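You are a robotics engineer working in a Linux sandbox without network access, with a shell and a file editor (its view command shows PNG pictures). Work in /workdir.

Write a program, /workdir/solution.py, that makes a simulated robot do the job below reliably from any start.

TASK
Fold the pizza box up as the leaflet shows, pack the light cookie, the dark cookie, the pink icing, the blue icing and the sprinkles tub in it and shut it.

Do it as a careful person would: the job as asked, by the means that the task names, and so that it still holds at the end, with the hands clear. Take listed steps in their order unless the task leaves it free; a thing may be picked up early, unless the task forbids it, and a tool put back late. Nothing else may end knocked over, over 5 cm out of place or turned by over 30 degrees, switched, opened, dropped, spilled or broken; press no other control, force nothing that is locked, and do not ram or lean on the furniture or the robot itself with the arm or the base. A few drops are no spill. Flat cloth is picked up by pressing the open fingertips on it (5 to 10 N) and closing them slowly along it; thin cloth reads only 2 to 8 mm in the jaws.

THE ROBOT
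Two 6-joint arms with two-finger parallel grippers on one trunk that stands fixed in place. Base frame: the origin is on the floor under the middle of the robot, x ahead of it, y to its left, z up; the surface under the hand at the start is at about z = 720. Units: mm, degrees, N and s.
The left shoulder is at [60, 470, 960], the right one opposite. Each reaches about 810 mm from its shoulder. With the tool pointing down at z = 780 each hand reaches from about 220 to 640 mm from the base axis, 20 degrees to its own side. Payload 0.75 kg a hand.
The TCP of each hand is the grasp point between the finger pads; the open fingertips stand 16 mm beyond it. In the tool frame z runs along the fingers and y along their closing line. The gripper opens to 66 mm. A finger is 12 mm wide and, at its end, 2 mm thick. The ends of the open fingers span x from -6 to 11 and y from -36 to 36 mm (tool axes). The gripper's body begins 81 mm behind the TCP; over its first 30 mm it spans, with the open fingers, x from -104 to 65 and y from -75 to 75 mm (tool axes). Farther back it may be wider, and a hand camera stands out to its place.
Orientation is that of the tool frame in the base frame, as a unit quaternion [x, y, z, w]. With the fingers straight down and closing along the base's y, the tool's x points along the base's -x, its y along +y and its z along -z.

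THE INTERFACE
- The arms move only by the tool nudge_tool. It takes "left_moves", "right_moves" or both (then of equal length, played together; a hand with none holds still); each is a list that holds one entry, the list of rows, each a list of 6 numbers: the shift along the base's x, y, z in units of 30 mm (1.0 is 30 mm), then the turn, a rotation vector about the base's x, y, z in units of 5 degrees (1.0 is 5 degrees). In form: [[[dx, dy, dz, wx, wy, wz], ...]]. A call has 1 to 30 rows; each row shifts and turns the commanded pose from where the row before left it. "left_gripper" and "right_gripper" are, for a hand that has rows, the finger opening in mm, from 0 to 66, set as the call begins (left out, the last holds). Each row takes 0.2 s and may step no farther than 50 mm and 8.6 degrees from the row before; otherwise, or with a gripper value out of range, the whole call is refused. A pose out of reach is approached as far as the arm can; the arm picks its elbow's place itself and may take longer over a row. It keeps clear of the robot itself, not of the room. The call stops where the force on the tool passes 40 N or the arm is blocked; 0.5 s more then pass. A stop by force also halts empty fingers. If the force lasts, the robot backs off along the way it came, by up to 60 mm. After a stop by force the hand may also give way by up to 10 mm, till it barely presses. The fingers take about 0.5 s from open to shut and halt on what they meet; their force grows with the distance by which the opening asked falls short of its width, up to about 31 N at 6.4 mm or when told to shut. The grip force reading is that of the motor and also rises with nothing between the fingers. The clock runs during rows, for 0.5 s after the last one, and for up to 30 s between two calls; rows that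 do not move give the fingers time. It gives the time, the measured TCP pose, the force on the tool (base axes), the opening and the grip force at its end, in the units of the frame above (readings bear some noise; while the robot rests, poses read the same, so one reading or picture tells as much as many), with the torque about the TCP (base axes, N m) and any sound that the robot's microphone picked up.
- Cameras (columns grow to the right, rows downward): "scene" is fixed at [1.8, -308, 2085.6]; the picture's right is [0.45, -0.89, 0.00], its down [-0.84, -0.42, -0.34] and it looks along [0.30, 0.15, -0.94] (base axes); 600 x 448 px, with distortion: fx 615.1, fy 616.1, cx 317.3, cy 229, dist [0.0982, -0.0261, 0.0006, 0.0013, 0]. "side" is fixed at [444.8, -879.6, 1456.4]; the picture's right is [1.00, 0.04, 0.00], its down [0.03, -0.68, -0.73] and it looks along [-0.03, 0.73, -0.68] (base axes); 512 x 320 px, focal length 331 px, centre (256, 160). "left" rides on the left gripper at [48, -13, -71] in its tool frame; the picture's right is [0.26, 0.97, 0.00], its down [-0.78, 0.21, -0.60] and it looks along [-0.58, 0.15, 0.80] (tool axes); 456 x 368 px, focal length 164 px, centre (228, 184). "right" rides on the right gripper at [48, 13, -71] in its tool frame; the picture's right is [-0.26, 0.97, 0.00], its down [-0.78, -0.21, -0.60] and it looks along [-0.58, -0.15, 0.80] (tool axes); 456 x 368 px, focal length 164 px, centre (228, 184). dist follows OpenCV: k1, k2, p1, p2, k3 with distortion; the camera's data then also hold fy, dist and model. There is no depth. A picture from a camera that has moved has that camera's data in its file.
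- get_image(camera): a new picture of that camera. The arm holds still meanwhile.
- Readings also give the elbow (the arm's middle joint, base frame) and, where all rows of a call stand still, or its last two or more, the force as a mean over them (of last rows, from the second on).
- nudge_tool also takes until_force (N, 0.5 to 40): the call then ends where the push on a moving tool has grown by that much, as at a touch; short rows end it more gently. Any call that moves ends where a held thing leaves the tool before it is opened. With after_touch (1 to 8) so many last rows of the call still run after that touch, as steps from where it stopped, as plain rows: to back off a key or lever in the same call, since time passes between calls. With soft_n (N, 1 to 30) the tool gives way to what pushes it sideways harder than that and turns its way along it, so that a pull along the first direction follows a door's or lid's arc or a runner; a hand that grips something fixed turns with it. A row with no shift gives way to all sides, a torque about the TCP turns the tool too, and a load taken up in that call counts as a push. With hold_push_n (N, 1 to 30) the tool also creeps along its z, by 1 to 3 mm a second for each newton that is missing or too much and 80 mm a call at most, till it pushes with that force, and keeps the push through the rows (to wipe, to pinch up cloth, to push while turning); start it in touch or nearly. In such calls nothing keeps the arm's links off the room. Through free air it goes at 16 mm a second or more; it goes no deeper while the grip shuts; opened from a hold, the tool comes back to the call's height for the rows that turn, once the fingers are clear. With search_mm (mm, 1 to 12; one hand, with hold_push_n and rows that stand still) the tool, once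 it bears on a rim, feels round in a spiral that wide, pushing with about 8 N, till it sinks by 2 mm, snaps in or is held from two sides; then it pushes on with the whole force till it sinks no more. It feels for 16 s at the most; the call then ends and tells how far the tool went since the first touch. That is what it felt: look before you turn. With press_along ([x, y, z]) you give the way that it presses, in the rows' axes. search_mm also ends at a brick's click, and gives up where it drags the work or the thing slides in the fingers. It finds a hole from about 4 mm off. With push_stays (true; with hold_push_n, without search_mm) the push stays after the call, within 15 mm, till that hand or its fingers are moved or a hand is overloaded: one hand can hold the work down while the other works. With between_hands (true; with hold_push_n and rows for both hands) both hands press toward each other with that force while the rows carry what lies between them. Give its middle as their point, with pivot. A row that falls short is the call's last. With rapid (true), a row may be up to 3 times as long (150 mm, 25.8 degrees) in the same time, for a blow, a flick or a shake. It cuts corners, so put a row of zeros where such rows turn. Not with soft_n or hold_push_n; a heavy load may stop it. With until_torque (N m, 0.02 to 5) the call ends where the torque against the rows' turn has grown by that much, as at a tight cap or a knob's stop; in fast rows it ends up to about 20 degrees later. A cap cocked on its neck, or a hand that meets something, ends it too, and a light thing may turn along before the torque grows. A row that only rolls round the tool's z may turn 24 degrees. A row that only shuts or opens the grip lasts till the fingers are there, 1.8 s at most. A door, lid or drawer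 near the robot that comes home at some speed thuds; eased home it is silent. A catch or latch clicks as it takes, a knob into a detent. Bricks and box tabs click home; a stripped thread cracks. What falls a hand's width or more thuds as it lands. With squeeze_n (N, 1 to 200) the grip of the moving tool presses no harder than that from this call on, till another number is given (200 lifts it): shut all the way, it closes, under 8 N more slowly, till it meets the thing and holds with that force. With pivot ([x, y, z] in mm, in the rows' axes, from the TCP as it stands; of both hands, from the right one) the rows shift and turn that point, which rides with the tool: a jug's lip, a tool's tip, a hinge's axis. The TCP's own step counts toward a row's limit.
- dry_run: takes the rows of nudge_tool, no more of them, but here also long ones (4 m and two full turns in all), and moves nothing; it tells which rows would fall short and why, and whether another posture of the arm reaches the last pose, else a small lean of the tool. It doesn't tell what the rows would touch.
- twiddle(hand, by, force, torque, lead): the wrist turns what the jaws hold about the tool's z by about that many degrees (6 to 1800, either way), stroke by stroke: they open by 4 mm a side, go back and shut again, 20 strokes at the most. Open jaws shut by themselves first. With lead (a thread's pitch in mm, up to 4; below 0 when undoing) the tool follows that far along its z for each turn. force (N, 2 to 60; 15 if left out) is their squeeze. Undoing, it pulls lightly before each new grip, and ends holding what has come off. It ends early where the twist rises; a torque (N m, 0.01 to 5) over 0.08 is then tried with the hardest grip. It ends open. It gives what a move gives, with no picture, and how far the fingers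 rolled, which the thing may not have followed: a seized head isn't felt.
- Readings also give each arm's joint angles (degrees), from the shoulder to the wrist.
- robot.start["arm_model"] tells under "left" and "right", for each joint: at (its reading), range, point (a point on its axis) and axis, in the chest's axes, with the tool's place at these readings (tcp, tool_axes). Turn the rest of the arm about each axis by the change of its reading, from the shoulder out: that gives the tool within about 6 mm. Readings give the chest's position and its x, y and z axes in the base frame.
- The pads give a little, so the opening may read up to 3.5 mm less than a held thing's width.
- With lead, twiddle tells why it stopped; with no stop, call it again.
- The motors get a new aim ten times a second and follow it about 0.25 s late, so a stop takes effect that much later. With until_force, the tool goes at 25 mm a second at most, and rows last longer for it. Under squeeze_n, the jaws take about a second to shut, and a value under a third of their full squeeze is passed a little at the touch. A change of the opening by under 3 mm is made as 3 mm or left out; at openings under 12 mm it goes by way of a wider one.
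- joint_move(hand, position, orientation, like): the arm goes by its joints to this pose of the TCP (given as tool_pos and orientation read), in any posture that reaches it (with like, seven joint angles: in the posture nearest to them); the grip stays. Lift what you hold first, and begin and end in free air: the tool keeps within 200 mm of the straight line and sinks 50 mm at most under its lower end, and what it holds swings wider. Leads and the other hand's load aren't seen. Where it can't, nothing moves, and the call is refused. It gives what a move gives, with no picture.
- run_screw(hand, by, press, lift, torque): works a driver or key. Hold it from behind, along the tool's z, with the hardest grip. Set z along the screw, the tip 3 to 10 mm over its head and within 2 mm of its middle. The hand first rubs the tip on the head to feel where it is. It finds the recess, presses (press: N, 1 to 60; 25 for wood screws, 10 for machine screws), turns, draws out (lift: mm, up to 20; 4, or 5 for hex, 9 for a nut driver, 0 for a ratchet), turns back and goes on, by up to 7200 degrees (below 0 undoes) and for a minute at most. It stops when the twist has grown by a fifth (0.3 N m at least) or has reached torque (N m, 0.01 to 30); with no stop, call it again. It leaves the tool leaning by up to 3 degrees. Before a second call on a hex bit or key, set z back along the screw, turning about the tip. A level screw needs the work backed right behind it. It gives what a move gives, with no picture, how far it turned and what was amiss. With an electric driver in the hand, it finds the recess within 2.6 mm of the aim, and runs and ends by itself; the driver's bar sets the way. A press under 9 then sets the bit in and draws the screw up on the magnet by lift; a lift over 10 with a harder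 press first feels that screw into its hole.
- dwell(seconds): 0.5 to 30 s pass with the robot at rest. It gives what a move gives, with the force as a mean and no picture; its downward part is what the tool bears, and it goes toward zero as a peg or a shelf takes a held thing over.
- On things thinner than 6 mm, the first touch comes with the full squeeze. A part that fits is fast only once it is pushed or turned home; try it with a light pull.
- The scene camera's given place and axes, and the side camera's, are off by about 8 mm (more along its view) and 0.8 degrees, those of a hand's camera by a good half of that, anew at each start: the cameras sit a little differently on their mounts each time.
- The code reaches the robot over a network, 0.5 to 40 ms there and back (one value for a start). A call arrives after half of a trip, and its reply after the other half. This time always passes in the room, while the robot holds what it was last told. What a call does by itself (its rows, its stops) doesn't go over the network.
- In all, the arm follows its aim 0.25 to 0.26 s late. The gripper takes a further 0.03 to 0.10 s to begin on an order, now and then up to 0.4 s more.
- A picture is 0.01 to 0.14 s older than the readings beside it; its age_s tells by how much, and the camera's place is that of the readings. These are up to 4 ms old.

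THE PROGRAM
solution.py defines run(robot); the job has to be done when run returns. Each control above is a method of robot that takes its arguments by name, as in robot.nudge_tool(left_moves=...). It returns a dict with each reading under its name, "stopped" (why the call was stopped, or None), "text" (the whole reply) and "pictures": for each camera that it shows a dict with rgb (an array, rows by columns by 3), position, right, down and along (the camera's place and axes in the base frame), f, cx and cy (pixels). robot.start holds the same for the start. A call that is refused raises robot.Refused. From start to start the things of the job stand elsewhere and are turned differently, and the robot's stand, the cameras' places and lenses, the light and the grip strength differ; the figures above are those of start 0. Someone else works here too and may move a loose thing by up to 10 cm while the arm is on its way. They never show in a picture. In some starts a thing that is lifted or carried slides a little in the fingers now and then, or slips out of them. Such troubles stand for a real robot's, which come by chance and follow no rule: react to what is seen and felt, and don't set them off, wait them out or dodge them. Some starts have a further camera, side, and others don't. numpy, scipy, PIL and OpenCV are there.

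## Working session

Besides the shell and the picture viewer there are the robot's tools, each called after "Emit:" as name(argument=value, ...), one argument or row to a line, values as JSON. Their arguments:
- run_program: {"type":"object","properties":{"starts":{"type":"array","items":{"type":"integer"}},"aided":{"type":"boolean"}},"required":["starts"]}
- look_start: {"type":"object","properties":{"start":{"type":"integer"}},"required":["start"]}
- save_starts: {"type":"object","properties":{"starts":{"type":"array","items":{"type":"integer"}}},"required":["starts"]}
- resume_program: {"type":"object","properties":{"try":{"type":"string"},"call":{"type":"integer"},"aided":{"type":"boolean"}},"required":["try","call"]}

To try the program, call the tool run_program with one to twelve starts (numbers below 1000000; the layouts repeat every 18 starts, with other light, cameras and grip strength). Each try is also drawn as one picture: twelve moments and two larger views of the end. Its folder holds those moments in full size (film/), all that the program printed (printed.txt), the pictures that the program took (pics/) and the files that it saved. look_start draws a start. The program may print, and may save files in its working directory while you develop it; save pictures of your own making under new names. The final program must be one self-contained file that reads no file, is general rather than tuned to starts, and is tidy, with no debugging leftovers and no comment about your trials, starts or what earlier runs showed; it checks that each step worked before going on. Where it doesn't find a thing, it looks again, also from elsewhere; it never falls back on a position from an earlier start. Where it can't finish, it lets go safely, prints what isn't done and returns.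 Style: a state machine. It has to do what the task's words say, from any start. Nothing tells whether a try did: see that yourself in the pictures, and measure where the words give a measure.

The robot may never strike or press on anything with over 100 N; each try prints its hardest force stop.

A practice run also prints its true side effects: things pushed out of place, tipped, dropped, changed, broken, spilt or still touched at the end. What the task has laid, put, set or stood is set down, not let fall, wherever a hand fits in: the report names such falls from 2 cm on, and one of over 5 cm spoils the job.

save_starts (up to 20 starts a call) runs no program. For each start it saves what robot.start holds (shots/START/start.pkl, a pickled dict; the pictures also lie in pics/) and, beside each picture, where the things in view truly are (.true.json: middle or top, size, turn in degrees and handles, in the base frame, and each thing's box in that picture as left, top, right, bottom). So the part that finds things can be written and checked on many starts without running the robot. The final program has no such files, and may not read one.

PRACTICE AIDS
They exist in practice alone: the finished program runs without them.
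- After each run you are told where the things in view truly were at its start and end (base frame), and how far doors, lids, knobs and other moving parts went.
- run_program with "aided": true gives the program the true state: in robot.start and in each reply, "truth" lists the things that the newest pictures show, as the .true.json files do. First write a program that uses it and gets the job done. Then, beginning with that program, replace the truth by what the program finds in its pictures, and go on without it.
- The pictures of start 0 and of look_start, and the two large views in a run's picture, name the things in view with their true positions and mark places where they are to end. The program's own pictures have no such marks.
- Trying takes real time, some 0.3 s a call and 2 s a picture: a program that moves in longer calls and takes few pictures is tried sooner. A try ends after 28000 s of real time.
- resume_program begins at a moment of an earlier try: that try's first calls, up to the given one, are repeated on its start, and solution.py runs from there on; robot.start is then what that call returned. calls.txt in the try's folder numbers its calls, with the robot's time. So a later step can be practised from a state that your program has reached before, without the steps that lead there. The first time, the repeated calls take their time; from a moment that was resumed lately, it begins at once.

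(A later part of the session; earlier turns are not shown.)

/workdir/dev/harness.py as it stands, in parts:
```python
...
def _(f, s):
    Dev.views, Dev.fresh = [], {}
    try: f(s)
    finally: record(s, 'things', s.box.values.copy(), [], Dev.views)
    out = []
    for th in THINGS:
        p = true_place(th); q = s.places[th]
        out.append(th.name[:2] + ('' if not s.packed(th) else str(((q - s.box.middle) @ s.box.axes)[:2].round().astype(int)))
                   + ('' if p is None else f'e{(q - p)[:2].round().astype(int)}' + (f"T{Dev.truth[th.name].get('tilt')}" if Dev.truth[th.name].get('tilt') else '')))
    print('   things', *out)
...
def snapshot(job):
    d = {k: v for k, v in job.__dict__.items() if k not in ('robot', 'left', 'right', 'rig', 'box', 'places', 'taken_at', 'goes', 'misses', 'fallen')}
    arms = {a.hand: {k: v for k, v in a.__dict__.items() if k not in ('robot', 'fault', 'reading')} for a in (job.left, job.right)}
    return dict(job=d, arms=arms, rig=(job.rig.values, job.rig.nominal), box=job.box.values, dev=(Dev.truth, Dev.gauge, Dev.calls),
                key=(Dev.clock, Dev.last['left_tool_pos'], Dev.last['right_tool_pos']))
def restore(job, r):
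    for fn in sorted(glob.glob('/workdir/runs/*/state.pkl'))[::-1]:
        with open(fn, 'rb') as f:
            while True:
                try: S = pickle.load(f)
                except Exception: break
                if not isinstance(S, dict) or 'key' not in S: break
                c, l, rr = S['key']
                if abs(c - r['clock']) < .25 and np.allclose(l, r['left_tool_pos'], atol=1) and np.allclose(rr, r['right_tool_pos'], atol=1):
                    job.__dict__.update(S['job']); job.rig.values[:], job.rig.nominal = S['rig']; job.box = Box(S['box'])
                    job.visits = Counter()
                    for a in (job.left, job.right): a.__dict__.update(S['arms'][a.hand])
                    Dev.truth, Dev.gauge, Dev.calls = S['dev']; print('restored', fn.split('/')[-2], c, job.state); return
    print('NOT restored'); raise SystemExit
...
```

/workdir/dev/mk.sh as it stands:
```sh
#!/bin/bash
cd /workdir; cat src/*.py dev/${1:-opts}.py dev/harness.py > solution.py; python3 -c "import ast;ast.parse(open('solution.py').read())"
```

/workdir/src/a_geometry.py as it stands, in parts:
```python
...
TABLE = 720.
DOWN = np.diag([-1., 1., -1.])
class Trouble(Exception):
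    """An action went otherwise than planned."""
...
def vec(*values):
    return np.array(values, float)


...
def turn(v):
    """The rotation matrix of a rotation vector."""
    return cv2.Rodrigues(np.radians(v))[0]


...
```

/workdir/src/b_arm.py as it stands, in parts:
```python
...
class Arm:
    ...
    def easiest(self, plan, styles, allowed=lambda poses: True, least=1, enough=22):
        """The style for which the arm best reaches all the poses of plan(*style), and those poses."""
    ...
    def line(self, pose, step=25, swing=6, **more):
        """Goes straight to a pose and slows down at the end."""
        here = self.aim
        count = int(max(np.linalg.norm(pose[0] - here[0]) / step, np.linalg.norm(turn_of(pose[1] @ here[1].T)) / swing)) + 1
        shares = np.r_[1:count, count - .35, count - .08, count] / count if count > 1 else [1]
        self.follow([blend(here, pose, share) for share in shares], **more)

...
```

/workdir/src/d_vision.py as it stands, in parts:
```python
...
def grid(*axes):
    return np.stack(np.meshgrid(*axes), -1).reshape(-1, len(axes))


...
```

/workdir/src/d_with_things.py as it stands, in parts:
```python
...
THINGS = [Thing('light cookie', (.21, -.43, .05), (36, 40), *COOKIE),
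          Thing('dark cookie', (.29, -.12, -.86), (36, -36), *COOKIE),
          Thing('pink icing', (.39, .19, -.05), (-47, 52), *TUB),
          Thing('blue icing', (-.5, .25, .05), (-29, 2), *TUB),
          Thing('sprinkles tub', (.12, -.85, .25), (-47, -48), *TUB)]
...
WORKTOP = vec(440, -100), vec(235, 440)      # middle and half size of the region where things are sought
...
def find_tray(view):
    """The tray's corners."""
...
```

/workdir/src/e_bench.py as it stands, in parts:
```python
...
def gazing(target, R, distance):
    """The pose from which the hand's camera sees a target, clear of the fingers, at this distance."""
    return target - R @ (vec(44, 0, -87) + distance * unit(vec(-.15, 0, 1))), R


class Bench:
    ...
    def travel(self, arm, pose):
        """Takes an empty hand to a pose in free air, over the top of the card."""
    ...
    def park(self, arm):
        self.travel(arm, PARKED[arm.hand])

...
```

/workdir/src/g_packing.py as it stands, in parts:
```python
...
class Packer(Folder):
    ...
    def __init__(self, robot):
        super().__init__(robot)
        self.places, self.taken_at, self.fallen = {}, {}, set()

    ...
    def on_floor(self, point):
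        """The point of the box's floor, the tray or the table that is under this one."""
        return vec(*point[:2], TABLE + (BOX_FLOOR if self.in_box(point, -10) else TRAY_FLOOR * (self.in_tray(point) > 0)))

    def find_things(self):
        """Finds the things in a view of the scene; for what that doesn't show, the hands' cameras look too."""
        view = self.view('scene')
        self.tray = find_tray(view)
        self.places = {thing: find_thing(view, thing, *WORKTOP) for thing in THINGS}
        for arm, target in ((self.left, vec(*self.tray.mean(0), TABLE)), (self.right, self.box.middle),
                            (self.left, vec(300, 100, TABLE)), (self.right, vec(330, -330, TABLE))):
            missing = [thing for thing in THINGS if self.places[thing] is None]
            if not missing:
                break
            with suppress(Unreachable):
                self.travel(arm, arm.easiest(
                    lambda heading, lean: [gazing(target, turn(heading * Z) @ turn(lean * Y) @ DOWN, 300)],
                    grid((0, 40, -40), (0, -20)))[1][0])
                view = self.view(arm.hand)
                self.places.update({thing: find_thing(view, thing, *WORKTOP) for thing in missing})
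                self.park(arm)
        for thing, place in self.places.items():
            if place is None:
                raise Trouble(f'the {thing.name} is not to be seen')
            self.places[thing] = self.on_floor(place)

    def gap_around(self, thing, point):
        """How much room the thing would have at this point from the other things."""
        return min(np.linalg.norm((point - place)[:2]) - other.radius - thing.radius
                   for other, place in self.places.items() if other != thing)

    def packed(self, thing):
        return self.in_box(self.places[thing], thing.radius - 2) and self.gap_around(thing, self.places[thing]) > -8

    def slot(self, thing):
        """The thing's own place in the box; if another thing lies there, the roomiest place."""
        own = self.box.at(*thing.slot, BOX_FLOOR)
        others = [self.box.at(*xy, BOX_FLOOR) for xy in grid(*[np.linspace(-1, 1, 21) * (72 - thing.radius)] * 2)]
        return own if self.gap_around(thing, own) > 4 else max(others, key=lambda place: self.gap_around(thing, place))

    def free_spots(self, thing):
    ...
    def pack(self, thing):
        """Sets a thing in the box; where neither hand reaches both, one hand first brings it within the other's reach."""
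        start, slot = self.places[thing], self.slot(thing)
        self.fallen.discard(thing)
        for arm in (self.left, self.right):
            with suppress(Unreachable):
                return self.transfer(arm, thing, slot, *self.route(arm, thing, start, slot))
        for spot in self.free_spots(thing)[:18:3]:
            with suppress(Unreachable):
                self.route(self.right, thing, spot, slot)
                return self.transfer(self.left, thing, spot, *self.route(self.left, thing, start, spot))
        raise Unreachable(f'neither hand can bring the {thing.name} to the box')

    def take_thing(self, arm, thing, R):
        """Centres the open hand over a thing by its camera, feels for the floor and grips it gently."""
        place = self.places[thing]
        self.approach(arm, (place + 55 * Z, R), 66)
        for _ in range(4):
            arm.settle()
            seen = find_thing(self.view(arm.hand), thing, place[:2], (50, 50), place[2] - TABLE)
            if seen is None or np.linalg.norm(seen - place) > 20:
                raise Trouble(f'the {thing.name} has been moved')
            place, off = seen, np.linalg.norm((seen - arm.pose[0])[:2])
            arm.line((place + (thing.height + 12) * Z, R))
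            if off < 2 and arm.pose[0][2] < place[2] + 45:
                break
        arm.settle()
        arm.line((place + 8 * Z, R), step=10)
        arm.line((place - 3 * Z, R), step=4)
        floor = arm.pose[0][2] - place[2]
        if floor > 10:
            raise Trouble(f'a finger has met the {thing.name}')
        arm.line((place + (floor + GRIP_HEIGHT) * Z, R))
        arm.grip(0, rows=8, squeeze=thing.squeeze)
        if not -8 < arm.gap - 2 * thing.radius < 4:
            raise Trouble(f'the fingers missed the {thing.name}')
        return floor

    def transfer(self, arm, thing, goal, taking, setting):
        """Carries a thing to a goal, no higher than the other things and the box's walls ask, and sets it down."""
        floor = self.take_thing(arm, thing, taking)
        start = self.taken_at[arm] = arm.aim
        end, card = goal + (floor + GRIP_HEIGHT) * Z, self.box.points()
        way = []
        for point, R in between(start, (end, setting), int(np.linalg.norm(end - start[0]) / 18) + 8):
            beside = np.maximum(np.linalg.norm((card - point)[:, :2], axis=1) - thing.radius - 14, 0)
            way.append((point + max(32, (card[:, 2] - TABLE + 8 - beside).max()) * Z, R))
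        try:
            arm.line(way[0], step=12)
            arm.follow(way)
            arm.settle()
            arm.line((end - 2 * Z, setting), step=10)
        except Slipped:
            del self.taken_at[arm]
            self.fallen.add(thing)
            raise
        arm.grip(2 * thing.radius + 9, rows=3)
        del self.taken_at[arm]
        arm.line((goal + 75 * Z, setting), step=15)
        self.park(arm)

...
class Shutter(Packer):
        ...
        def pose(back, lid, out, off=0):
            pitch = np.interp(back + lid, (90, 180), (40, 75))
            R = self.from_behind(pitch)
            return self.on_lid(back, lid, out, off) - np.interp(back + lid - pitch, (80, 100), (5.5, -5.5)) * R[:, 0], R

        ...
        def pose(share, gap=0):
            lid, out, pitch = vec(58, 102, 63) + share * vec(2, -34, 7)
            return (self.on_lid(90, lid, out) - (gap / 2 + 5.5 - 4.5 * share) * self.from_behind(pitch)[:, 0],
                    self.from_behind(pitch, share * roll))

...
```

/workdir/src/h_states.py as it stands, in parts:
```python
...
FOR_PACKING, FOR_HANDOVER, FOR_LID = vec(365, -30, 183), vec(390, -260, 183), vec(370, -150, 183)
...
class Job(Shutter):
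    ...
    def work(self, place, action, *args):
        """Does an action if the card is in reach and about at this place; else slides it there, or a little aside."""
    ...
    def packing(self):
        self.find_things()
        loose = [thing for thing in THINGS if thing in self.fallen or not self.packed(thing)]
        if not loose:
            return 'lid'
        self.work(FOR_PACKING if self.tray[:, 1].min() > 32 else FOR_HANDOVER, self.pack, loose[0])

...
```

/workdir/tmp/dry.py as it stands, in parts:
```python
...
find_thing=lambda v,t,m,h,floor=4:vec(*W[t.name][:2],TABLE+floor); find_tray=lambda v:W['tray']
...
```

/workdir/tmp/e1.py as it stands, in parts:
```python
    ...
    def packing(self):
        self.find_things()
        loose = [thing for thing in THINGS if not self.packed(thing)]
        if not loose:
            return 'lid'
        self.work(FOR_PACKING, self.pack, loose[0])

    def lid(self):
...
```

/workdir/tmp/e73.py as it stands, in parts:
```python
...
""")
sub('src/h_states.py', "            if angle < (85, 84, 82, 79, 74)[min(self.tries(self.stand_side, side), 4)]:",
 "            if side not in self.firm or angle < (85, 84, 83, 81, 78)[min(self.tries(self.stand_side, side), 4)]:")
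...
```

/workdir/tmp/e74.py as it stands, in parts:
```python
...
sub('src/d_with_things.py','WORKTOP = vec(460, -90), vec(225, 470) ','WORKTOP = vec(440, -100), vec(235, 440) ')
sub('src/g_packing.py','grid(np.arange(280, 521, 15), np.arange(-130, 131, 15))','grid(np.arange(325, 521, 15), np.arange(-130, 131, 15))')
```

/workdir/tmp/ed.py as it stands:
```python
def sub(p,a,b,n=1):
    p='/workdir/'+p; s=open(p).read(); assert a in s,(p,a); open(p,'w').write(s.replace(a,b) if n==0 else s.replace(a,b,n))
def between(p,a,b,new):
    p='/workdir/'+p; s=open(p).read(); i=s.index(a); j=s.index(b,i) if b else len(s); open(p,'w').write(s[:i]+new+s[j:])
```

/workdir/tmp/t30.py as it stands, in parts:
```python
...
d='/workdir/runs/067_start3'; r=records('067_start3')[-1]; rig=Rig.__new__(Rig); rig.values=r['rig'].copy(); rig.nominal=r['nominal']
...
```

```bash
cd /workdir/tmp && python3 - <<'EOF'
from ed import *
g='src/g_packing.py'
sub(g,"self.places, self.taken_at, self.fallen = {}, {}, set()","self.places, self.taken_at, self.lifted, self.fallen = {}, {}, None, False")
between(g,"    def find_things(self):","    def gap_around",'''    def find_things(self):
        """Finds the things in a view of the scene; for what that doesn't show, the hands' cameras look too."""
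        view = self.view('scene')
        self.tray = find_tray(view)
        seen = {thing: find_thing(view, thing, *WORKTOP) for thing in THINGS}
        piled = self.pile(view, seen[self.lifted]) if seen.get(self.lifted) is not None else {}
        for arm, target in ((self.left, vec(*self.tray.mean(0), TABLE)), (self.right, self.box.middle),
                            (self.left, vec(300, 100, TABLE)), (self.right, vec(330, -330, TABLE))):
            missing = [thing for thing in THINGS if seen[thing] is None and thing not in piled]
            if not missing:
                break
            with suppress(Unreachable):
                self.travel(arm, arm.easiest(
                    lambda heading, lean: [gazing(target, turn(heading * Z) @ turn(lean * Y) @ DOWN, 300)],
                    grid((0, 40, -40), (0, -20)))[1][0])
                view = self.view(arm.hand)
                seen.update({thing: find_thing(view, thing, *WORKTOP) for thing in missing})
                self.park(arm)
        for thing in THINGS:
            if seen[thing] is None and thing not in piled:
                raise Trouble(f'the {thing.name} is not to be seen')
        self.places = {thing: piled[thing] if thing in piled else self.on_floor(seen[thing]) for thing in THINGS}

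    def pile(self, view, place):
        """If the thing last lifted lies on others: their places, and its own at the height at which they prop it."""
        top, level = self.lifted, self.on_floor(place)[2]
        for _ in range(2):
            beyond = {thing: np.linalg.norm((place - self.places[thing])[:2]) - thing.radius for thing in THINGS if thing != top}
            under = [thing for thing in beyond if beyond[thing] < top.radius - 6]
            if not under:
                return {}
            height = level + max(thing.height * top.radius / (top.radius + max(beyond[thing], 0)) for thing in under)
            place = place + (view.eye - place) * (height - place[2]) / (view.eye[2] - place[2])
        return {top: place, **{thing: self.places[thing] for thing in under}}

''')
sub(g,"        self.fallen.discard(thing)\n","        self.fallen = False\n")
sub(g,"            self.fallen.add(thing)\n","            self.fallen = True\n")
sub(g,'''        arm.line((place + 8 * Z, R), step=10)
        arm.line((place - 3 * Z, R), step=4)
        floor = arm.pose[0][2] - place[2]
''','''        ground = self.on_floor(place)
        arm.line((ground + 8 * Z, R), step=10)
        arm.line((ground - 3 * Z, R), step=4)
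        floor = arm.pose[0][2] - ground[2]
''')
sub(g,'''        floor = self.take_thing(arm, thing, taking)
''','''        floor = self.take_thing(arm, thing, taking)
        self.lifted = thing
''')
sub('src/h_states.py','''        loose = [thing for thing in THINGS if thing in self.fallen or not self.packed(thing)]
        if not loose:
            return 'lid'
        self.work(FOR_PACKING if self.tray[:, 1].min() > 32 else FOR_HANDOVER, self.pack, loose[0])''','''        loose = [thing for thing in THINGS if not self.packed(thing)]
        if not loose and not self.fallen:
            return 'lid'
        thing = self.lifted if self.fallen or self.lifted in loose else loose[0]
        self.work(FOR_PACKING if self.tray[:, 1].min() > 32 else FOR_HANDOVER, self.pack, thing)''')
sub('dev/harness.py',"'misses', 'fallen')}","'misses', 'lifted')}\n    d['named'] = {t.name: p for t, p in job.places.items()}, job.lifted and job.lifted.name")
sub('dev/harness.py',"                    job.visits = Counter()\n","""                    job.visits = Counter(); N = {t.name: t for t in THINGS}; pl, li = S['job'].get('named', ({}, None))
                    job.places, job.lifted = {N[n]: p for n, p in pl.items()}, N.get(li); job.fallen = bool(job.fallen)
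""")
sub('dev/harness.py',"f'e{(q - p)[:2].round().astype(int)}'","f'e{(q - p + th.height / 2 * Z).round().astype(int)}'")
EOF
cd ..; dev/mk.sh pk; cd tmp; python3 dry.py pack 2>&1 | cut -c1-150 | tail -4
```

```text
14 -57 move_b[390, -260] m21; packR t35 m7; packR t14 m11; packR t35 m2; packR t26 m12; packR t35 m2; move_b[370, -168] m21; shut_l[] m9; press_[] m28
15 -106 move_b[390, -260] m21; packR t14 m11; packR t0 m16; packR t26 m11; packR t14 m16; packR t26 m9; move_b[370, -217] m26; shut_l[] m12; press_[] 
16 12 move_b[390, -260] m21; packR t35 m4; packR t14 m11; packR t35 m2; packR t26 m12; packR t35 m1; move_b[370, -150] m19; shut_l[] m8; press_[] m26;
17 44 move_b[365, -66] m8; packL t26 m8; packL t14 m16; packL t35 m3; packL t26 m10; packL t14 m10; move_b[370, -150] m8; shut_l[] m8; press_[] m26; -
```

Emit:
resume_program(
  try="077_start2",
  call=612,
  aided=true,
)

```text
start 2: the program ran to its end; ended at 1494 s after 393 calls; force stops 0; side effects: none; picture: runs/084_start2/film.png
truly, at the start (base frame, mm): pizza box middle [408.0, -250.0, 721.0], turned 148.0 degrees; light cookie middle [328.0, 92.0, 732.0], turned -86.0 degrees; pizza box inside top [407.0, -251.0, 723.0], turned 148.0 degrees; dark cookie middle [345.0, 17.0, 732.0], turned -66.0 degrees; pink icing middle [415.0, 98.0, 735.0], turned -86.0 degrees; blue icing middle [430.0, 23.0, 735.0], turned -86.0 degrees; sprinkles tub middle [500.0, 65.0, 735.0], turned -86.0 degrees; teal party tray middle [412.0, 59.0, 725.0], turned -86.0 degrees; pizza box right side middle [310.0, -189.0, 721.0], turned to 0.0 degrees (shut 90.0, open 0.0); pizza box front wall middle [472.0, -147.0, 721.0], turned to -0.0 degrees (shut 90.0, open 0.0); pizza box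 right front ear middle [374.0, -85.0, 721.0], turned to -0.0 degrees (shut 90.0, open 0.0); pizza box wall top middle [486.0, -124.0, 721.0], turned to -0.0 degrees (shut 90.0, open 0.0); pizza box back wall middle [344.0, -352.0, 721.0], turned to -0.0 degrees (shut 90.0, open 0.0); pizza box right back ear middle [247.0, -291.0, 721.0], turned to 0.0 degrees (shut 90.0, open 0.0); pizza box inner wall middle [500.0, -101.0, 721.0], turned to 0.0 degrees (shut 90.0, open 0.0); pizza box left side middle [506.0, -311.0, 721.0], turned to 0.0 degrees (shut 90.0, open 0.0)
truly, at the end (base frame, mm): pizza box middle [403.0, -238.0, 721.0], turned -176.0 degrees; light cookie middle [364.0, -276.0, 731.0], turned -30.0 degrees; pizza box inside top [403.0, -240.0, 723.0], turned -176.0 degrees; dark cookie middle [364.0, -206.0, 731.0], turned -11.0 degrees; pink icing middle [446.0, -267.0, 734.0], turned -27.0 degrees; blue icing middle [452.0, -204.0, 734.0], turned -178.0 degrees; sprinkles tub middle [420.0, -233.0, 734.0], turned 169.0 degrees; pizza box lid flap middle [425.0, -556.0, 809.0], turned to 68.2 degrees (shut 90.0, open 0.0); pizza box right lid wing middle [332.0, -471.0, 782.0], turned to 91.0 degrees (shut 90.0, open 0.0); pizza box lid middle [419.0, -467.0, 763.0], turned to -2.0 degrees (shut 90.0, open 0.0); pizza box left lid wing middle [506.0, -459.0, 782.0], turned to 89.2 degrees (shut 90.0, open 0.0); teal party tray middle [422.0, 70.0, 725.0], turned -87.0 degrees; lighting board middle [585.0, 565.0, 767.0], turned -180.0 degrees; pizza box back wall middle [411.0, -357.0, 729.0], turned to 18.8 degrees (shut 90.0, open 0.0); pizza box right back ear middle [345.0, -337.0, 746.0], turned to 86.7 degrees (shut 90.0, open 0.0); pizza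 box left back ear middle [474.0, -327.0, 746.0], turned to 88.1 degrees (shut 90.0, open 0.0)
truly, parts that move: pizza box right side turns from 90 (shut) to 0 (open) degrees: 0 at the start, 0 to 145.2 on the way, 89.4 at the end; pizza box front wall turns from 90 (shut) to 0 (open) degrees: -0 at the start, -4.3 to 90.6 on the way, 89.5 at the end; pizza box right front ear turns from 90 (shut) to 0 (open) degrees: -0 at the start, -20.8 to 152.6 on the way, 89.6 at the end; pizza box wall top turns from 90 (shut) to 0 (open) degrees: -0 at the start, -0 to 97.7 on the way, 80.6 at the end; pizza box back wall turns from 90 (shut) to 0 (open) degrees: -0 at the start, -2.5 to 50 on the way, 18.8 at the end; pizza box right back ear turns from 90 (shut) to 0 (open) degrees: 0 at the start, -21.2 to 150.5 on the way, 86.7 at the end; pizza box inner wall turns from 90 (shut) to 0 (open) degrees: 0 at the start, 0 to 108.2 on the way, 98.4 at the end; pizza box left side turns from 90 (shut) to 0 (open) degrees: 0 at the start, 0 to 145.6 on the way, 88.7 at the end
```

```bash
cd /workdir; grep -vE '^[0-9]+s#[0-9]+ [lr] \[' runs/081*/log.txt | cut -c1-170 | sed -E 's/([0-9]\.[0-9])[0-9]+/\1/g; s/ +/ /g' | grep -v moved | head -50
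```

```text
grep: runs/081*/log.txt: No such file or directory
```

```bash
cd /workdir && grep -vE '^[0-9]+s#[0-9]+ [lr] \[' runs/084*/log.txt | grep -v moved | cut -c1-260 | tail -90
```

```text
restored 077_start2 1044.1 packing
   things lie[1 1 0] dae[1 1 0] pie[2 0 0] ble[ 0 -2  0] spe[3 2 0]
1047s#615 transfer right light cookie [ 357.7 -295.7  723. ]
   took tilt 26 gap 51.2 off [0.3 2.2] z 14.4
1072s#633 STOP 8 (right hand): the held thing left the tool; the commanded pose is now the
packing: the right hand has lost its hold
   things lie[ 2 -1  0]T24 dae[ 0 -1  0] pie[2 0 0] ble[ 0 -1  0] spe[2 0 0]
1084s#645 transfer right light cookie [ 357.8 -295.   723. ]
   took tilt 14 gap 53.6 off [ 3.3 -1.9] z 22.0
1122s#680 STOP 5 (right hand): the held thing left the tool; the commanded pose is now the
packing: the right hand has lost its hold
   things lie[ 2 -2  2]T22 dae[-1  2  0] pie[2 0 0] ble[ 1 -2  0] spe[2 1 0]
1134s#692 transfer right light cookie [ 357.5 -295.2  723. ]
   took tilt 14 gap 52.0 off [6.2 1.9] z 21.7
   things li[40 32]e[0 1 0] dae[1 0 0] pie[ 2 -1  0] ble[ 1 -1  0] spe[2 0 0]
1181s#729 transfer right dark cookie [ 354.1 -219.4  723. ]
   took tilt 14 gap 52.3 off [ 0.5 -0.2] z 12.2
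   things li[40 33]e[-1  1  0] da[ 36 -36]e[-1  0  0] pie[3 0 0] ble[ 1 -2  0] spe[1 1 0]
1220s#761 transfer right pink icing [ 441.3 -303.2  723. ]
   took tilt 35 gap 41.1 off [-2.6 -0.4] z 15.1
1254s#791 STOP 13 (right hand): the held thing left the tool; the commanded pose is now th
packing: the right hand has lost its hold
   things li[40 32]e[-1  1  0] da[ 36 -38]e[-1  1  0] pie[  1   0 -10]T57 ble[2 2 0] spe[3 2 0]
1265s#803 transfer right pink icing [ 440.9 -303.5  723. ]
   took tilt 14 gap 40.6 off [ 5.3 -1.5] z 16.5
   things li[41 31]e[0 0 0] da[ 36 -37]e[ 0 -1  0] pi[-40  27]e[0 0 0] ble[ 0 -2  0] spe[3 2 0]
1314s#843 transfer right blue icing [ 443.1 -200.4  723. ]
   took tilt 26 gap 41.1 off [-1.3  2.2] z 11.6
1347s#877 STOP 5 (right hand): the held thing left the tool; the commanded pose is now the
packing: the right hand has lost its hold
   things li[41 32]e[0 0 0] da[ 37 -37]e[-1 -1  0] pi[-41  28]e[0 0 0] ble[ 1 -1  0] spe[2 1 0]
1359s#889 transfer right blue icing [ 442.9 -199.6  723. ]
   took tilt 26 gap 41.1 off [-0.2 -0. ] z 13.1
   things li[42 34]e[-1  0  0] da[ 37 -35]e[0 0 0] pi[-40  30]e[0 0 0] bl[-51 -31]e[1 0 0] spe[2 1 0]
1409s#929 transfer left sprinkles tub [325.  20. 724.]
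   took tilt 14 gap 41.1 off [ 5.6 -0.1] z 10.4
   things li[42 35]e[-1  0  0] da[ 37 -35]e[0 0 0] pi[-40  30]e[0 0 0] bl[-51 -31]e[1 0 0] spe[2 2 0]
1448s#965 transfer right sprinkles tub [ 410.6 -230.9  723. ]
   took tilt 14 gap 41.1 off [5.1 2.9] z 13.6
   things li[42 35]e[-1  0  0] da[ 36 -35]e[1 0 0] pi[-42  31]e[1 0 0] bl[-51 -31]e[1 0 0] sp[-18  -4]e[0 0 0]
1493s#1005 end done cpu 57
```

```bash
cd /workdir && cat src/g_packing.py
```

```text
# ---------------------------------------------------------------------------------------- packing

GRIP_HEIGHT = 5         # of the fingertips over the floor on which a thing stands


class Packer(Folder):
    """Finds the five things and sets them in the box, with whichever hand reaches."""

    def __init__(self, robot):
        super().__init__(robot)
        self.places, self.taken_at, self.lifted, self.fallen = {}, {}, None, False

    def in_box(self, point, inset):
        return abs((point - self.box.middle) @ self.box.axes)[:2].max() < 80 - inset

    def in_tray(self, point):
        """How far inside the tray's rim a point is."""
        return cv2.pointPolygonTest(self.tray, tuple(point[:2]), True)

    def on_floor(self, point):
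        """The point of the box's floor, the tray or the table that is under this one."""
        return vec(*point[:2], TABLE + (BOX_FLOOR if self.in_box(point, -10) else TRAY_FLOOR * (self.in_tray(point) > 0)))

    def find_things(self):
        """Finds the things in a view of the scene; for what that doesn't show, the hands' cameras look too."""
        view = self.view('scene')
        self.tray = find_tray(view)
        seen = {thing: find_thing(view, thing, *WORKTOP) for thing in THINGS}
        piled = self.pile(view, seen[self.lifted]) if seen.get(self.lifted) is not None else {}
        for arm, target in ((self.left, vec(*self.tray.mean(0), TABLE)), (self.right, self.box.middle),
                            (self.left, vec(300, 100, TABLE)), (self.right, vec(330, -330, TABLE))):
            missing = [thing for thing in THINGS if seen[thing] is None and thing not in piled]
            if not missing:
                break
            with suppress(Unreachable):
                self.travel(arm, arm.easiest(
                    lambda heading, lean: [gazing(target, turn(heading * Z) @ turn(lean * Y) @ DOWN, 300)],
                    grid((0, 40, -40), (0, -20)))[1][0])
                view = self.view(arm.hand)
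                seen.update({thing: find_thing(view, thing, *WORKTOP) for thing in missing})
                self.park(arm)
        for thing in THINGS:
            if seen[thing] is None and thing not in piled:
                raise Trouble(f'the {thing.name} is not to be seen')
        self.places = {thing: piled[thing] if thing in piled else self.on_floor(seen[thing]) for thing in THINGS}

    def pile(self, view, place):
        """If the thing last lifted lies on others: their places, and its own at the height at which they prop it."""
        top, level = self.lifted, self.on_floor(place)[2]
        for _ in range(2):
            beyond = {thing: np.linalg.norm((place - self.places[thing])[:2]) - thing.radius for thing in THINGS if thing != top}
            under = [thing for thing in beyond if beyond[thing] < top.radius - 6]
            if not under:
                return {}
            height = level + max(thing.height * top.radius / (top.radius + max(beyond[thing], 0)) for thing in under)
            place = place + (view.eye - place) * (height - place[2]) / (view.eye[2] - place[2])
        return {top: place, **{thing: self.places[thing] for thing in under}}

    def gap_around(self, thing, point):
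        """How much room the thing would have at this point from the other things."""
        return min(np.linalg.norm((point - place)[:2]) - other.radius - thing.radius
                   for other, place in self.places.items() if other != thing)

    def packed(self, thing):
        return self.in_box(self.places[thing], thing.radius - 2) and self.gap_around(thing, self.places[thing]) > -8

    def slot(self, thing):
        """The thing's own place in the box; if another thing lies there, the roomiest place."""
        own = self.box.at(*thing.slot, BOX_FLOOR)
        others = [self.box.at(*xy, BOX_FLOOR) for xy in grid(*[np.linspace(-1, 1, 21) * (72 - thing.radius)] * 2)]
        return own if self.gap_around(thing, own) > 4 else max(others, key=lambda place: self.gap_around(thing, place))

    def free_spots(self, thing):
        """Free places on the tray and the table, those first that lie best for both hands."""
        card = self.box.points()[:, :2]
        spots = [self.on_floor(vec(*xy, 0)) for xy in grid(np.arange(325, 521, 15), np.arange(-130, 131, 15))]
        spots = [spot for spot in spots if abs(self.in_tray(spot)) > thing.radius + 16 and self.gap_around(thing, spot) > 20
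                 and np.linalg.norm(card - spot[:2], axis=1).min() > thing.radius + 25 and not self.in_box(spot, -20)]
        return sorted(spots, key=lambda spot: max(np.linalg.norm(spot - shoulder) for shoulder in SHOULDER.values()))

    def stance(self, arm, thing, point, tilt, headings, gap):
        """The best heading for a hand that comes down round the thing at this point, so tilted and so far open."""
        def plan(heading):
            return [(point + z * Z, turn(heading * Z) @ turn(tilt * Y) @ DOWN) for z in (0, 65)]

        def clear(poses):
            tip, R = poses[0]
            fingers = tip + np.outer(FLIPS, R[:, 1]) * (gap / 2 + 2)
            return (self.body_room(poses[0]) > -10
                    and min(self.gap_around(thing, finger) for finger in fingers) + thing.radius > 8
                    and np.linalg.norm(fingers[:, None, :2] - card[:, :2], axis=2).min() > 5)

        card = self.box.points()
        (heading,), poses = arm.easiest(plan, grid(headings), clear, 0)
        return heading, poses

    def route(self, arm, thing, start, goal):
        """The hand's orientations for taking a thing and for setting it down; it tilts only as far as its reach asks."""
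        best, least = None, 0
        for tilt in (0, -14, 14, -26, 26, -35):
            with suppress(Unreachable):
                heading, taking = self.stance(arm, thing, start, tilt, np.arange(0, 360, 15), 66)
                _, setting = self.stance(arm, thing, goal, tilt, heading + np.arange(-90, 91, 15), 2 * thing.radius + 9)
                ease = min(map(arm.margin, taking + setting + between(taking[1], setting[1], 8)))
                if ease > least:
                    best, least = (taking[0][1], setting[0][1]), ease + 2 if ease < 9 else np.inf
        if best is None:
            raise Unreachable(f'the {arm.hand} hand cannot move the {thing.name}')
        return best

    def pack(self, thing):
        """Sets a thing in the box; where neither hand reaches both, one hand first brings it within the other's reach."""
        start, slot = self.places[thing], self.slot(thing)
        self.fallen = False
        for arm in (self.left, self.right):
            with suppress(Unreachable):
                return self.transfer(arm, thing, slot, *self.route(arm, thing, start, slot))
        for spot in self.free_spots(thing)[:18:3]:
            with suppress(Unreachable):
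                self.route(self.right, thing, spot, slot)
                return self.transfer(self.left, thing, spot, *self.route(self.left, thing, start, spot))
        raise Unreachable(f'neither hand can bring the {thing.name} to the box')

    def take_thing(self, arm, thing, R):
        """Centres the open hand over a thing by its camera, feels for the floor and grips it gently."""
        place = self.places[thing]
        self.approach(arm, (place + 55 * Z, R), 66)
        for _ in range(4):
            arm.settle()
            seen = find_thing(self.view(arm.hand), thing, place[:2], (50, 50), place[2] - TABLE)
            if seen is None or np.linalg.norm(seen - place) > 20:
                raise Trouble(f'the {thing.name} has been moved')
            place, off = seen, np.linalg.norm((seen - arm.pose[0])[:2])
            arm.line((place + (thing.height + 12) * Z, R))
            if off < 2 and arm.pose[0][2] < place[2] + 45:
                break
        arm.settle()
        ground = self.on_floor(place)
        arm.line((ground + 8 * Z, R), step=10)
        arm.line((ground - 3 * Z, R), step=4)
        floor = arm.pose[0][2] - ground[2]
        if floor > 10:
            raise Trouble(f'a finger has met the {thing.name}')
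        arm.line((place + (floor + GRIP_HEIGHT) * Z, R))
        arm.grip(0, rows=8, squeeze=thing.squeeze)
        if not -8 < arm.gap - 2 * thing.radius < 4:
            raise Trouble(f'the fingers missed the {thing.name}')
        return floor

    def transfer(self, arm, thing, goal, taking, setting):
        """Carries a thing to a goal, no higher than the other things and the box's walls ask, and sets it down."""
        floor = self.take_thing(arm, thing, taking)
        self.lifted = thing
        start = self.taken_at[arm] = arm.aim
        end, card = goal + (floor + GRIP_HEIGHT) * Z, self.box.points()
        way = []
        for point, R in between(start, (end, setting), int(np.linalg.norm(end - start[0]) / 18) + 8):
            beside = np.maximum(np.linalg.norm((card - point)[:, :2], axis=1) - thing.radius - 14, 0)
            way.append((point + max(32, (card[:, 2] - TABLE + 8 - beside).max()) * Z, R))
        try:
            arm.line(way[0], step=12)
            arm.follow(way)
            arm.settle()
            arm.line((end - 2 * Z, setting), step=10)
        except Slipped:
            del self.taken_at[arm]
            self.fallen = True
            raise
        arm.grip(2 * thing.radius + 9, rows=3)
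        del self.taken_at[arm]
        arm.line((goal + 75 * Z, setting), step=15)
        self.park(arm)

    def put_back(self, arm):
        """Sets what the hand still holds down where it was taken."""
        if arm in self.taken_at:
            pose = self.taken_at.pop(arm)
            arm.line((vec(*arm.aim[0][:2], TABLE + 70), arm.aim[1]))
            arm.line(shifted(pose, 60 * Z))
            arm.line(pose, step=12)


# ---------------------------------------------------------------------------------------- shutting

TUCK = (-124, 100), (-110, 94), (-97, 86), (-88, 81), (-81, 78)    # y and z of the fingertips that turn the flap in
SHUT, AJAR = {'back': 87, 'lid': 89, 'flap': 90}, {'back': 30, 'lid': 38, 'flap': 60}


class Shutter(Packer):
    """The right hand swings the lid over from behind; the left holds the box and then tucks the flap in."""

    def __init__(self, robot):
        super().__init__(robot)
        self.pressed = False

    def things_show(self):
        view = self.view('scene')
        return sum(find_thing(view, thing, self.box.middle[:2], (90, 90), BOX_FLOOR) is not None for thing in THINGS) > 1

    def on_lid(self, back, lid, out, off=0):
        """A point of the lid's outer face with its two creases at these angles."""
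        return self.box.with_angles({'back': back}).crease('lid').at(out, -HALF_THICKNESS - off, lid)

    def from_behind(self, pitch, roll=0):
        """The orientation of a hand that points to the box's front and so steeply down."""
        return tool_axes(-self.box.axes[:, 0], -self.box.crease('back').ray(pitch)) @ turn(roll * Z)

    def from_front(self, y, z, pitch, heading, flip):
        """The pose of shut fingers that point into the box over its front wall."""
        pointing = self.box.axes @ turn(heading * Z) @ vec(0, *cos_sin(-pitch))
        return self.box.at(0, y, z), tool_axes(flip * self.box.axes[:, 1], pointing)

    def lid_swing(self):
        """The poses in which the fingers get behind the lid and push it two thirds shut."""
        def pose(back, lid, out, off=0):
            pitch = np.interp(back + lid, (90, 180), (40, 75))
            R = self.from_behind(pitch)
            return self.on_lid(back, lid, out, off) - np.interp(back + lid - pitch, (80, 100), (5.5, -5.5)) * R[:, 0], R

        back, lid = self.box['back'], min(self.box['lid'], 56)
        return ([pose(back, lid, 225 - 2 * lid, 25 + max(lid, 0)), pose(back, lid, 160 - lid, 25)]
                + [pose(back + k * (90 - back), lid, 160 - lid, max(18 - 36 * k, 0)) for k in np.linspace(0, 1, 15)]
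                + [pose(90, angle, 160 - angle) for angle in np.linspace(lid, 58, 16)])

    def lid_hold(self, roll):
        """The poses in which the fingers slide to the lid's hinge and spread there."""
        def pose(share, gap=0):
            lid, out, pitch = vec(58, 102, 63) + share * vec(2, -34, 7)
            return (self.on_lid(90, lid, out) - (gap / 2 + 5.5 - 4.5 * share) * self.from_behind(pitch)[:, 0],
                    self.from_behind(pitch, share * roll))

        return [pose(share) for share in np.linspace(0, 1, 16)], {gap: pose(1, gap) for gap in (15, 30, 45, 60)}

    def shut_lid(self):
        left, right = self.left, self.right

        def flat(lid, roll):
            return self.on_lid(89, lid + 1, 37), self.from_behind(lid, roll)

        def left_plan(*style):
            return [self.from_front(y, z, *style) for y, z in ((-92, 95), (-92, 50), (-140, 100), *TUCK, (-84, 68))]

        _, (above, pin, clear, *tuck, low) = left.easiest(left_plan, grid((48, 54), (12, 25), FLIPS))
        outside, *swing = self.lid_swing()
        (roll,), _ = right.easiest(lambda roll: [outside, *swing, flat(61, roll), flat(90, roll)], [(90,), (-90,)])
        slide_back, spread = self.lid_hold(roll)
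        self.approach(left, above, 0)
        left.line(pin, step=15)
        left.press(-10 * Z)
        self.approach(right, outside, 30)
        self.expect(SHUT, AJAR)
        self.pressed = False
        right.line(swing[0])
        right.follow(swing[1:])
        right.grip(0)
        right.follow(slide_back, push=-2 * Z)
        for gap, pose in spread.items():
            right.line(pose, gap=gap)
        right.line(flat(61, roll), swing=3)
        right.press(-12 * Z)
        left.shift(3 * Z, push=0 * Z)
        left.line(shifted(drawn_back(left.aim, 15), -15 * self.box.axes[:, 1]))
        left.line(clear)
        left.line(tuck[0])
        right.line(flat(70, roll), swing=3)
        left.follow(tuck[1:])
        right.line(flat(75, roll), swing=3)
        left.line(low, step=6)
        right.line(flat(80, roll), swing=3)
        left.line(shifted(drawn_back(left.aim, 50), -20 * self.box.axes[:, 1]), push=0 * Z)
        right.line(flat(90, roll), swing=2)
        right.hold(SET_TIME)
        right.shift(70 * Z, push=0 * Z)
        self.park(left)

    def press_lid(self):
        """Presses the lid's front edge down flush."""
        arm = self.right

        def plan(heading, lean):
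            return [(self.box.at(0, -68, z), turn(heading * Z) @ turn(lean * Y) @ DOWN) for z in (105, 50)]

        _, (above, on) = arm.easiest(plan, grid((0, 45), (0, -15, -30)))
        self.approach(arm, above, 0)
        self.expect({'back': 88, 'lid': 93})
        arm.line(on, step=8)
        arm.press(-10 * Z)
        arm.hold(SET_TIME)
        arm.line(above, push=0 * Z)
        self.pressed = True
```

```bash
cd /workdir && cut -c1-200 runs/084*/log.txt | sed -n 1,75p; cat runs/084*/stops.txt | head -20
```

```text
restored 077_start2 1044.1 packing
   moved [2 6 0] err [-0.1  0.  -0.6]
   things lie[1 1 0] dae[1 1 0] pie[2 0 0] ble[ 0 -2  0] spe[3 2 0]
1047s#615 transfer right light cookie [ 357.7 -295.7  723. ]
1050s#616 r [ 14 425 231] e [ 2 -1  1] F [-7  4 -1] g 66.0 65.8 0.1 
1054s#619 r [  50 -352   60] e [ 0 -1  1] F [ -9 -19  -6] g  65.8 0.1 
1055s#620 r [  49 -350   58] e [-1  0 -1] F [ 9 18  3] g  65.8 0.0 
1056s#621 r [  51 -352   58] e [ 1 -1 -1] F [ 6 11  4] g  65.8 0.0 
1056s#622 r [  51 -352   57] e [ 1 -1 -2] F [ 5 10  2] g 66.0 65.8 0.0 
1058s#624 r [  52 -350   29] e [ 0  1 -3] F [-4 -4  5] g  65.8 0.1 
1059s#625 r [  51 -352   33] e [-1 -1  1] F [ 1  4 -7] g  65.8 0.0 
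1059s#626 r [  52 -352   33] e [-1 -1  1] F [-10 -19  -7] g  65.8 0.2 
1060s#627 r [  52 -350   32] e [-1  1  0] F [ -8 -14  -9] g  65.8 0.0 
1062s#628 r [  53 -353   12] e [ 1 -2  0] F [ 6 15  6] g  65.8 0.0 
1063s#629 r [  52 -355    8] e [ 0 -4  7] F [ 7 14  9] g  65.8 0.1 
1064s#630 r [  53 -351   14] e [1 0 1] F [ -9 -17  -9] g  65.8 0.1 
1067s#631 r [  54 -350   14] e [2 1 1] F [ -5 -11  -1] g 0.0 51.2 4.4 
   took tilt 26 gap 51.2 off [0.3 2.2] z 14.4
1068s#632 r [  54 -351   46] e [2 0 1] F [ -8 -17  -9] g  51.2 4.3 
1072s#633 r [  47 -254   45] e [  11 -294  -10] F [0 1 0] g  21.6 0.0 
1072s#633 STOP 8 (right hand): the held thing left the tool; the commanded pose is now the
packing: the right hand has lost its hold
   moved [0 0 1] err [ 0.3  0.6 -0.6] ba=19(+2) li=-2(-1) fl=68(-0)
   things lie[ 2 -1  0]T24 dae[ 0 -1  0] pie[2 0 0] ble[ 0 -1  0] spe[2 0 0]
1084s#645 transfer right light cookie [ 357.8 -295.   723. ]
1092s#646 r [ 10 430 235] e [-2  4  5] F [-3  0 -3] g 66.0 65.5 0.0 
1096s#649 r [  58 -313   70] e [ 0 -2  1] F [-11 -17  -5] g  65.5 0.1 
1096s#650 r [  60 -311   67] e [ 2  0 -2] F [1 2 3] g  65.5 0.1 
1097s#651 r [  60 -308   66] e [ 2  3 -4] F [ 1  0 -7] g  65.5 0.1 
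1098s#652 r [  60 -308   67] e [ 2  3 -2] F [ 1  0 -8] g 66.0 65.5 0.0 
1099s#654 r [  60 -310   41] e [ 0  0 -2] F [-3 -4  4] g  65.5 0.1 
1100s#655 r [  61 -311   42] e [ 2 -1 -1] F [ -8 -13  -6] g  65.5 0.0 
1101s#656 r [  60 -311   44] e [ 0 -1  2] F [ 2  2 -8] g  65.5 0.0 
1102s#657 r [  58 -311   45] e [-1 -1  3] F [ 2  3 -8] g  65.5 0.0 
1102s#658 r [  57 -311   46] e [-2 -1  4] F [ 1  0 -7] g 66.0 65.5 0.1 
1103s#660 r [  58 -309   44] e [-1  0  1] F [-11 -19  -6] g  65.5 0.1 
1104s#661 r [  61 -305   38] e [ 2  4 -4] F [ 9 14  4] g  65.5 0.0 
1105s#662 r [  58 -310   45] e [-2 -1  3] F [-1 -2 -7] g  65.5 0.0 
1105s#663 r [  57 -309   44] e [-3  0  2] F [ 7 11  3] g  65.5 0.1 
1106s#664 r [  57 -309   44] e [-3  0  2] F [ 5 10  4] g 66.0 65.5 0.0 
1107s#666 r [  57 -309   44] e [-3  0  2] F [6 9 4] g  65.5 0.1 
1108s#667 r [  62 -306   38] e [ 3  3 -4] F [3 4 4] g  65.5 0.1 
1108s#668 r [  61 -308   40] e [ 2  1 -2] F [ 9 15  3] g  65.5 0.1 
1109s#669 r [  59 -312   44] e [-1 -3  2] F [ 0  1 -7] g  65.5 0.0 
1110s#670 r [  58 -313   45] e [-2 -4  3] F [ 2  3 -7] g 66.0 65.5 0.1 
1111s#672 r [  58 -313   46] e [-2 -4  4] F [ 0  0 -7] g  65.5 0.0 
1112s#673 r [  60 -311   43] e [ 1 -2  1] F [-12 -20  -6] g  65.5 0.0 
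1112s#674 r [  62 -307   39] e [ 2  3 -3] F [6 9 2] g  65.5 0.0 
1113s#675 r [  58 -311   45] e [-2 -2  3] F [ 0  0 -7] g  65.5 0.0 
1115s#676 r [  57 -312   13] e [-2 -3  1] F [4 8 5] g  65.5 0.1 
1116s#677 r [  57 -313    6] e [-2 -4  5] F [ 9 13  9] g  65.5 0.1 
1117s#678 r [  57 -310   21] e [-2 -1  0] F [-11 -18  -8] g  65.5 0.1 
1120s#679 r [  58 -308   22] e [-2  1  0] F [-11 -19   0] g 0.0 53.6 3.8 
   took tilt 14 gap 53.6 off [ 3.3 -1.9] z 22.0
1122s#680 r [  55 -311   57] e [-5 -2  3] F [ 5  7 -1] g  26.8 0.1 
1122s#680 STOP 5 (right hand): the held thing left the tool; the commanded pose is now the
packing: the right hand has lost its hold
   moved [ 0 -1  1] err [-0.2  0.4 -0.4] ba=19(+1) li=-2(-1) fl=68(-0)
   things lie[ 2 -2  2]T22 dae[-1  2  0] pie[2 0 0] ble[ 1 -2  0] spe[2 1 0]
1134s#692 transfer right light cookie [ 357.5 -295.2  723. ]
1142s#693 r [ 11 429 231] e [-2  3  1] F [ 7 -5  0] g 66.0 65.5 0.0 
1145s#696 r [  53 -313   70] e [ 0 -2  1] F [10 17  2] g  65.5 0.1 
1146s#697 r [  53 -311   70] e [0 0 1] F [-13 -20  -5] g  65.5 0.1 
1147s#698 r [  53 -312   69] e [ 0 -1  0] F [ 9 15  3] g  65.5 0.1 
1148s#699 r [  53 -312   69] e [ 0 -1 -1] F [10 17  2] g 66.0 65.5 0.1 
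1149s#701 r [  56 -309   40] e [ 0  1 -2] F [-3 -3  4] g  65.5 0.1 
1150s#702 r [  56 -312   45] e [ 0 -2  2] F [-1 -3 -6] g  65.5 0.1 
1151s#703 r [  55 -313   45] e [-1 -3  2] F [10 17  2] g  65.5 0.0 
1151s#704 r [  55 -313   45] e [-1 -3  2] F [-12 -19  -6] g  65.5 0.1 
1152s#705 r [  55 -313   45] e [-1 -3  2] F [-12 -18  -6] g 66.0 65.5 0.1 
1153s#707 r [  55 -313   45] e [-1 -3  2] F [-11 -17  -7] g  65.5 0.0 
1154s#708 r [  56 -311   43] e [ 0 -1  0] F [-12 -20  -6] g  65.5 0.0 
1154s#709 r [  56 -310   42] e [ 0  0 -1] F [-12 -19  -6] g 66.0 65.5 0.1 
1155s#711 r [  57 -309   42] e [ 1  0 -1] F [-12 -20  -6] g  65.5 0.0 
1156s#712 r [  57 -309   42] e [ 1  0 -1] F [6 8 3] g  65.5 0.1 
633 clock: 1071.9
left_tool_pos: [359.8, 330.4, 1004.5]
left_orientation: [0.005, 0.999, 0.02, 0.025]
left_ft_force: [3.3, -0.7, 2.7]
left_moment: [0.04, 0.25, 0.02]
left_finger_gap: 0.0
left_finger_force: 25.9
left_joint angles: [27.0, -5.4, 0.0, 107.0, -3.3, 76.9, 27.0]
left_elbow: [88.2, 455.9, 1263.8]
right_tool_pos: [334.0, -5.9, 781.7]
right_orientation: [-0.546, 0.804, 0.138, 0.193]
right_ft_force: [-0.4, -1.0, 0.5]
right_moment: [-0.06, 0.12, 0.01]
right_finger_gap: 21.6
right_finger_force: 0.0
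right_joint angles: [57.3, 37.2, 0.0, 95.6, 15.9, 21.2, -24.5]
right_elbow: [183.1, -276.8, 1163.1]
right joints allow a turn about the tool's z of: [200.0, -150.0]
chest position: [0.1, -0.0, 960.1]
chest axes: [[1.0, 0.0, 0.0], [0.0, 1.0, 0.0], [0.0, 0.0, 1.0]]
```

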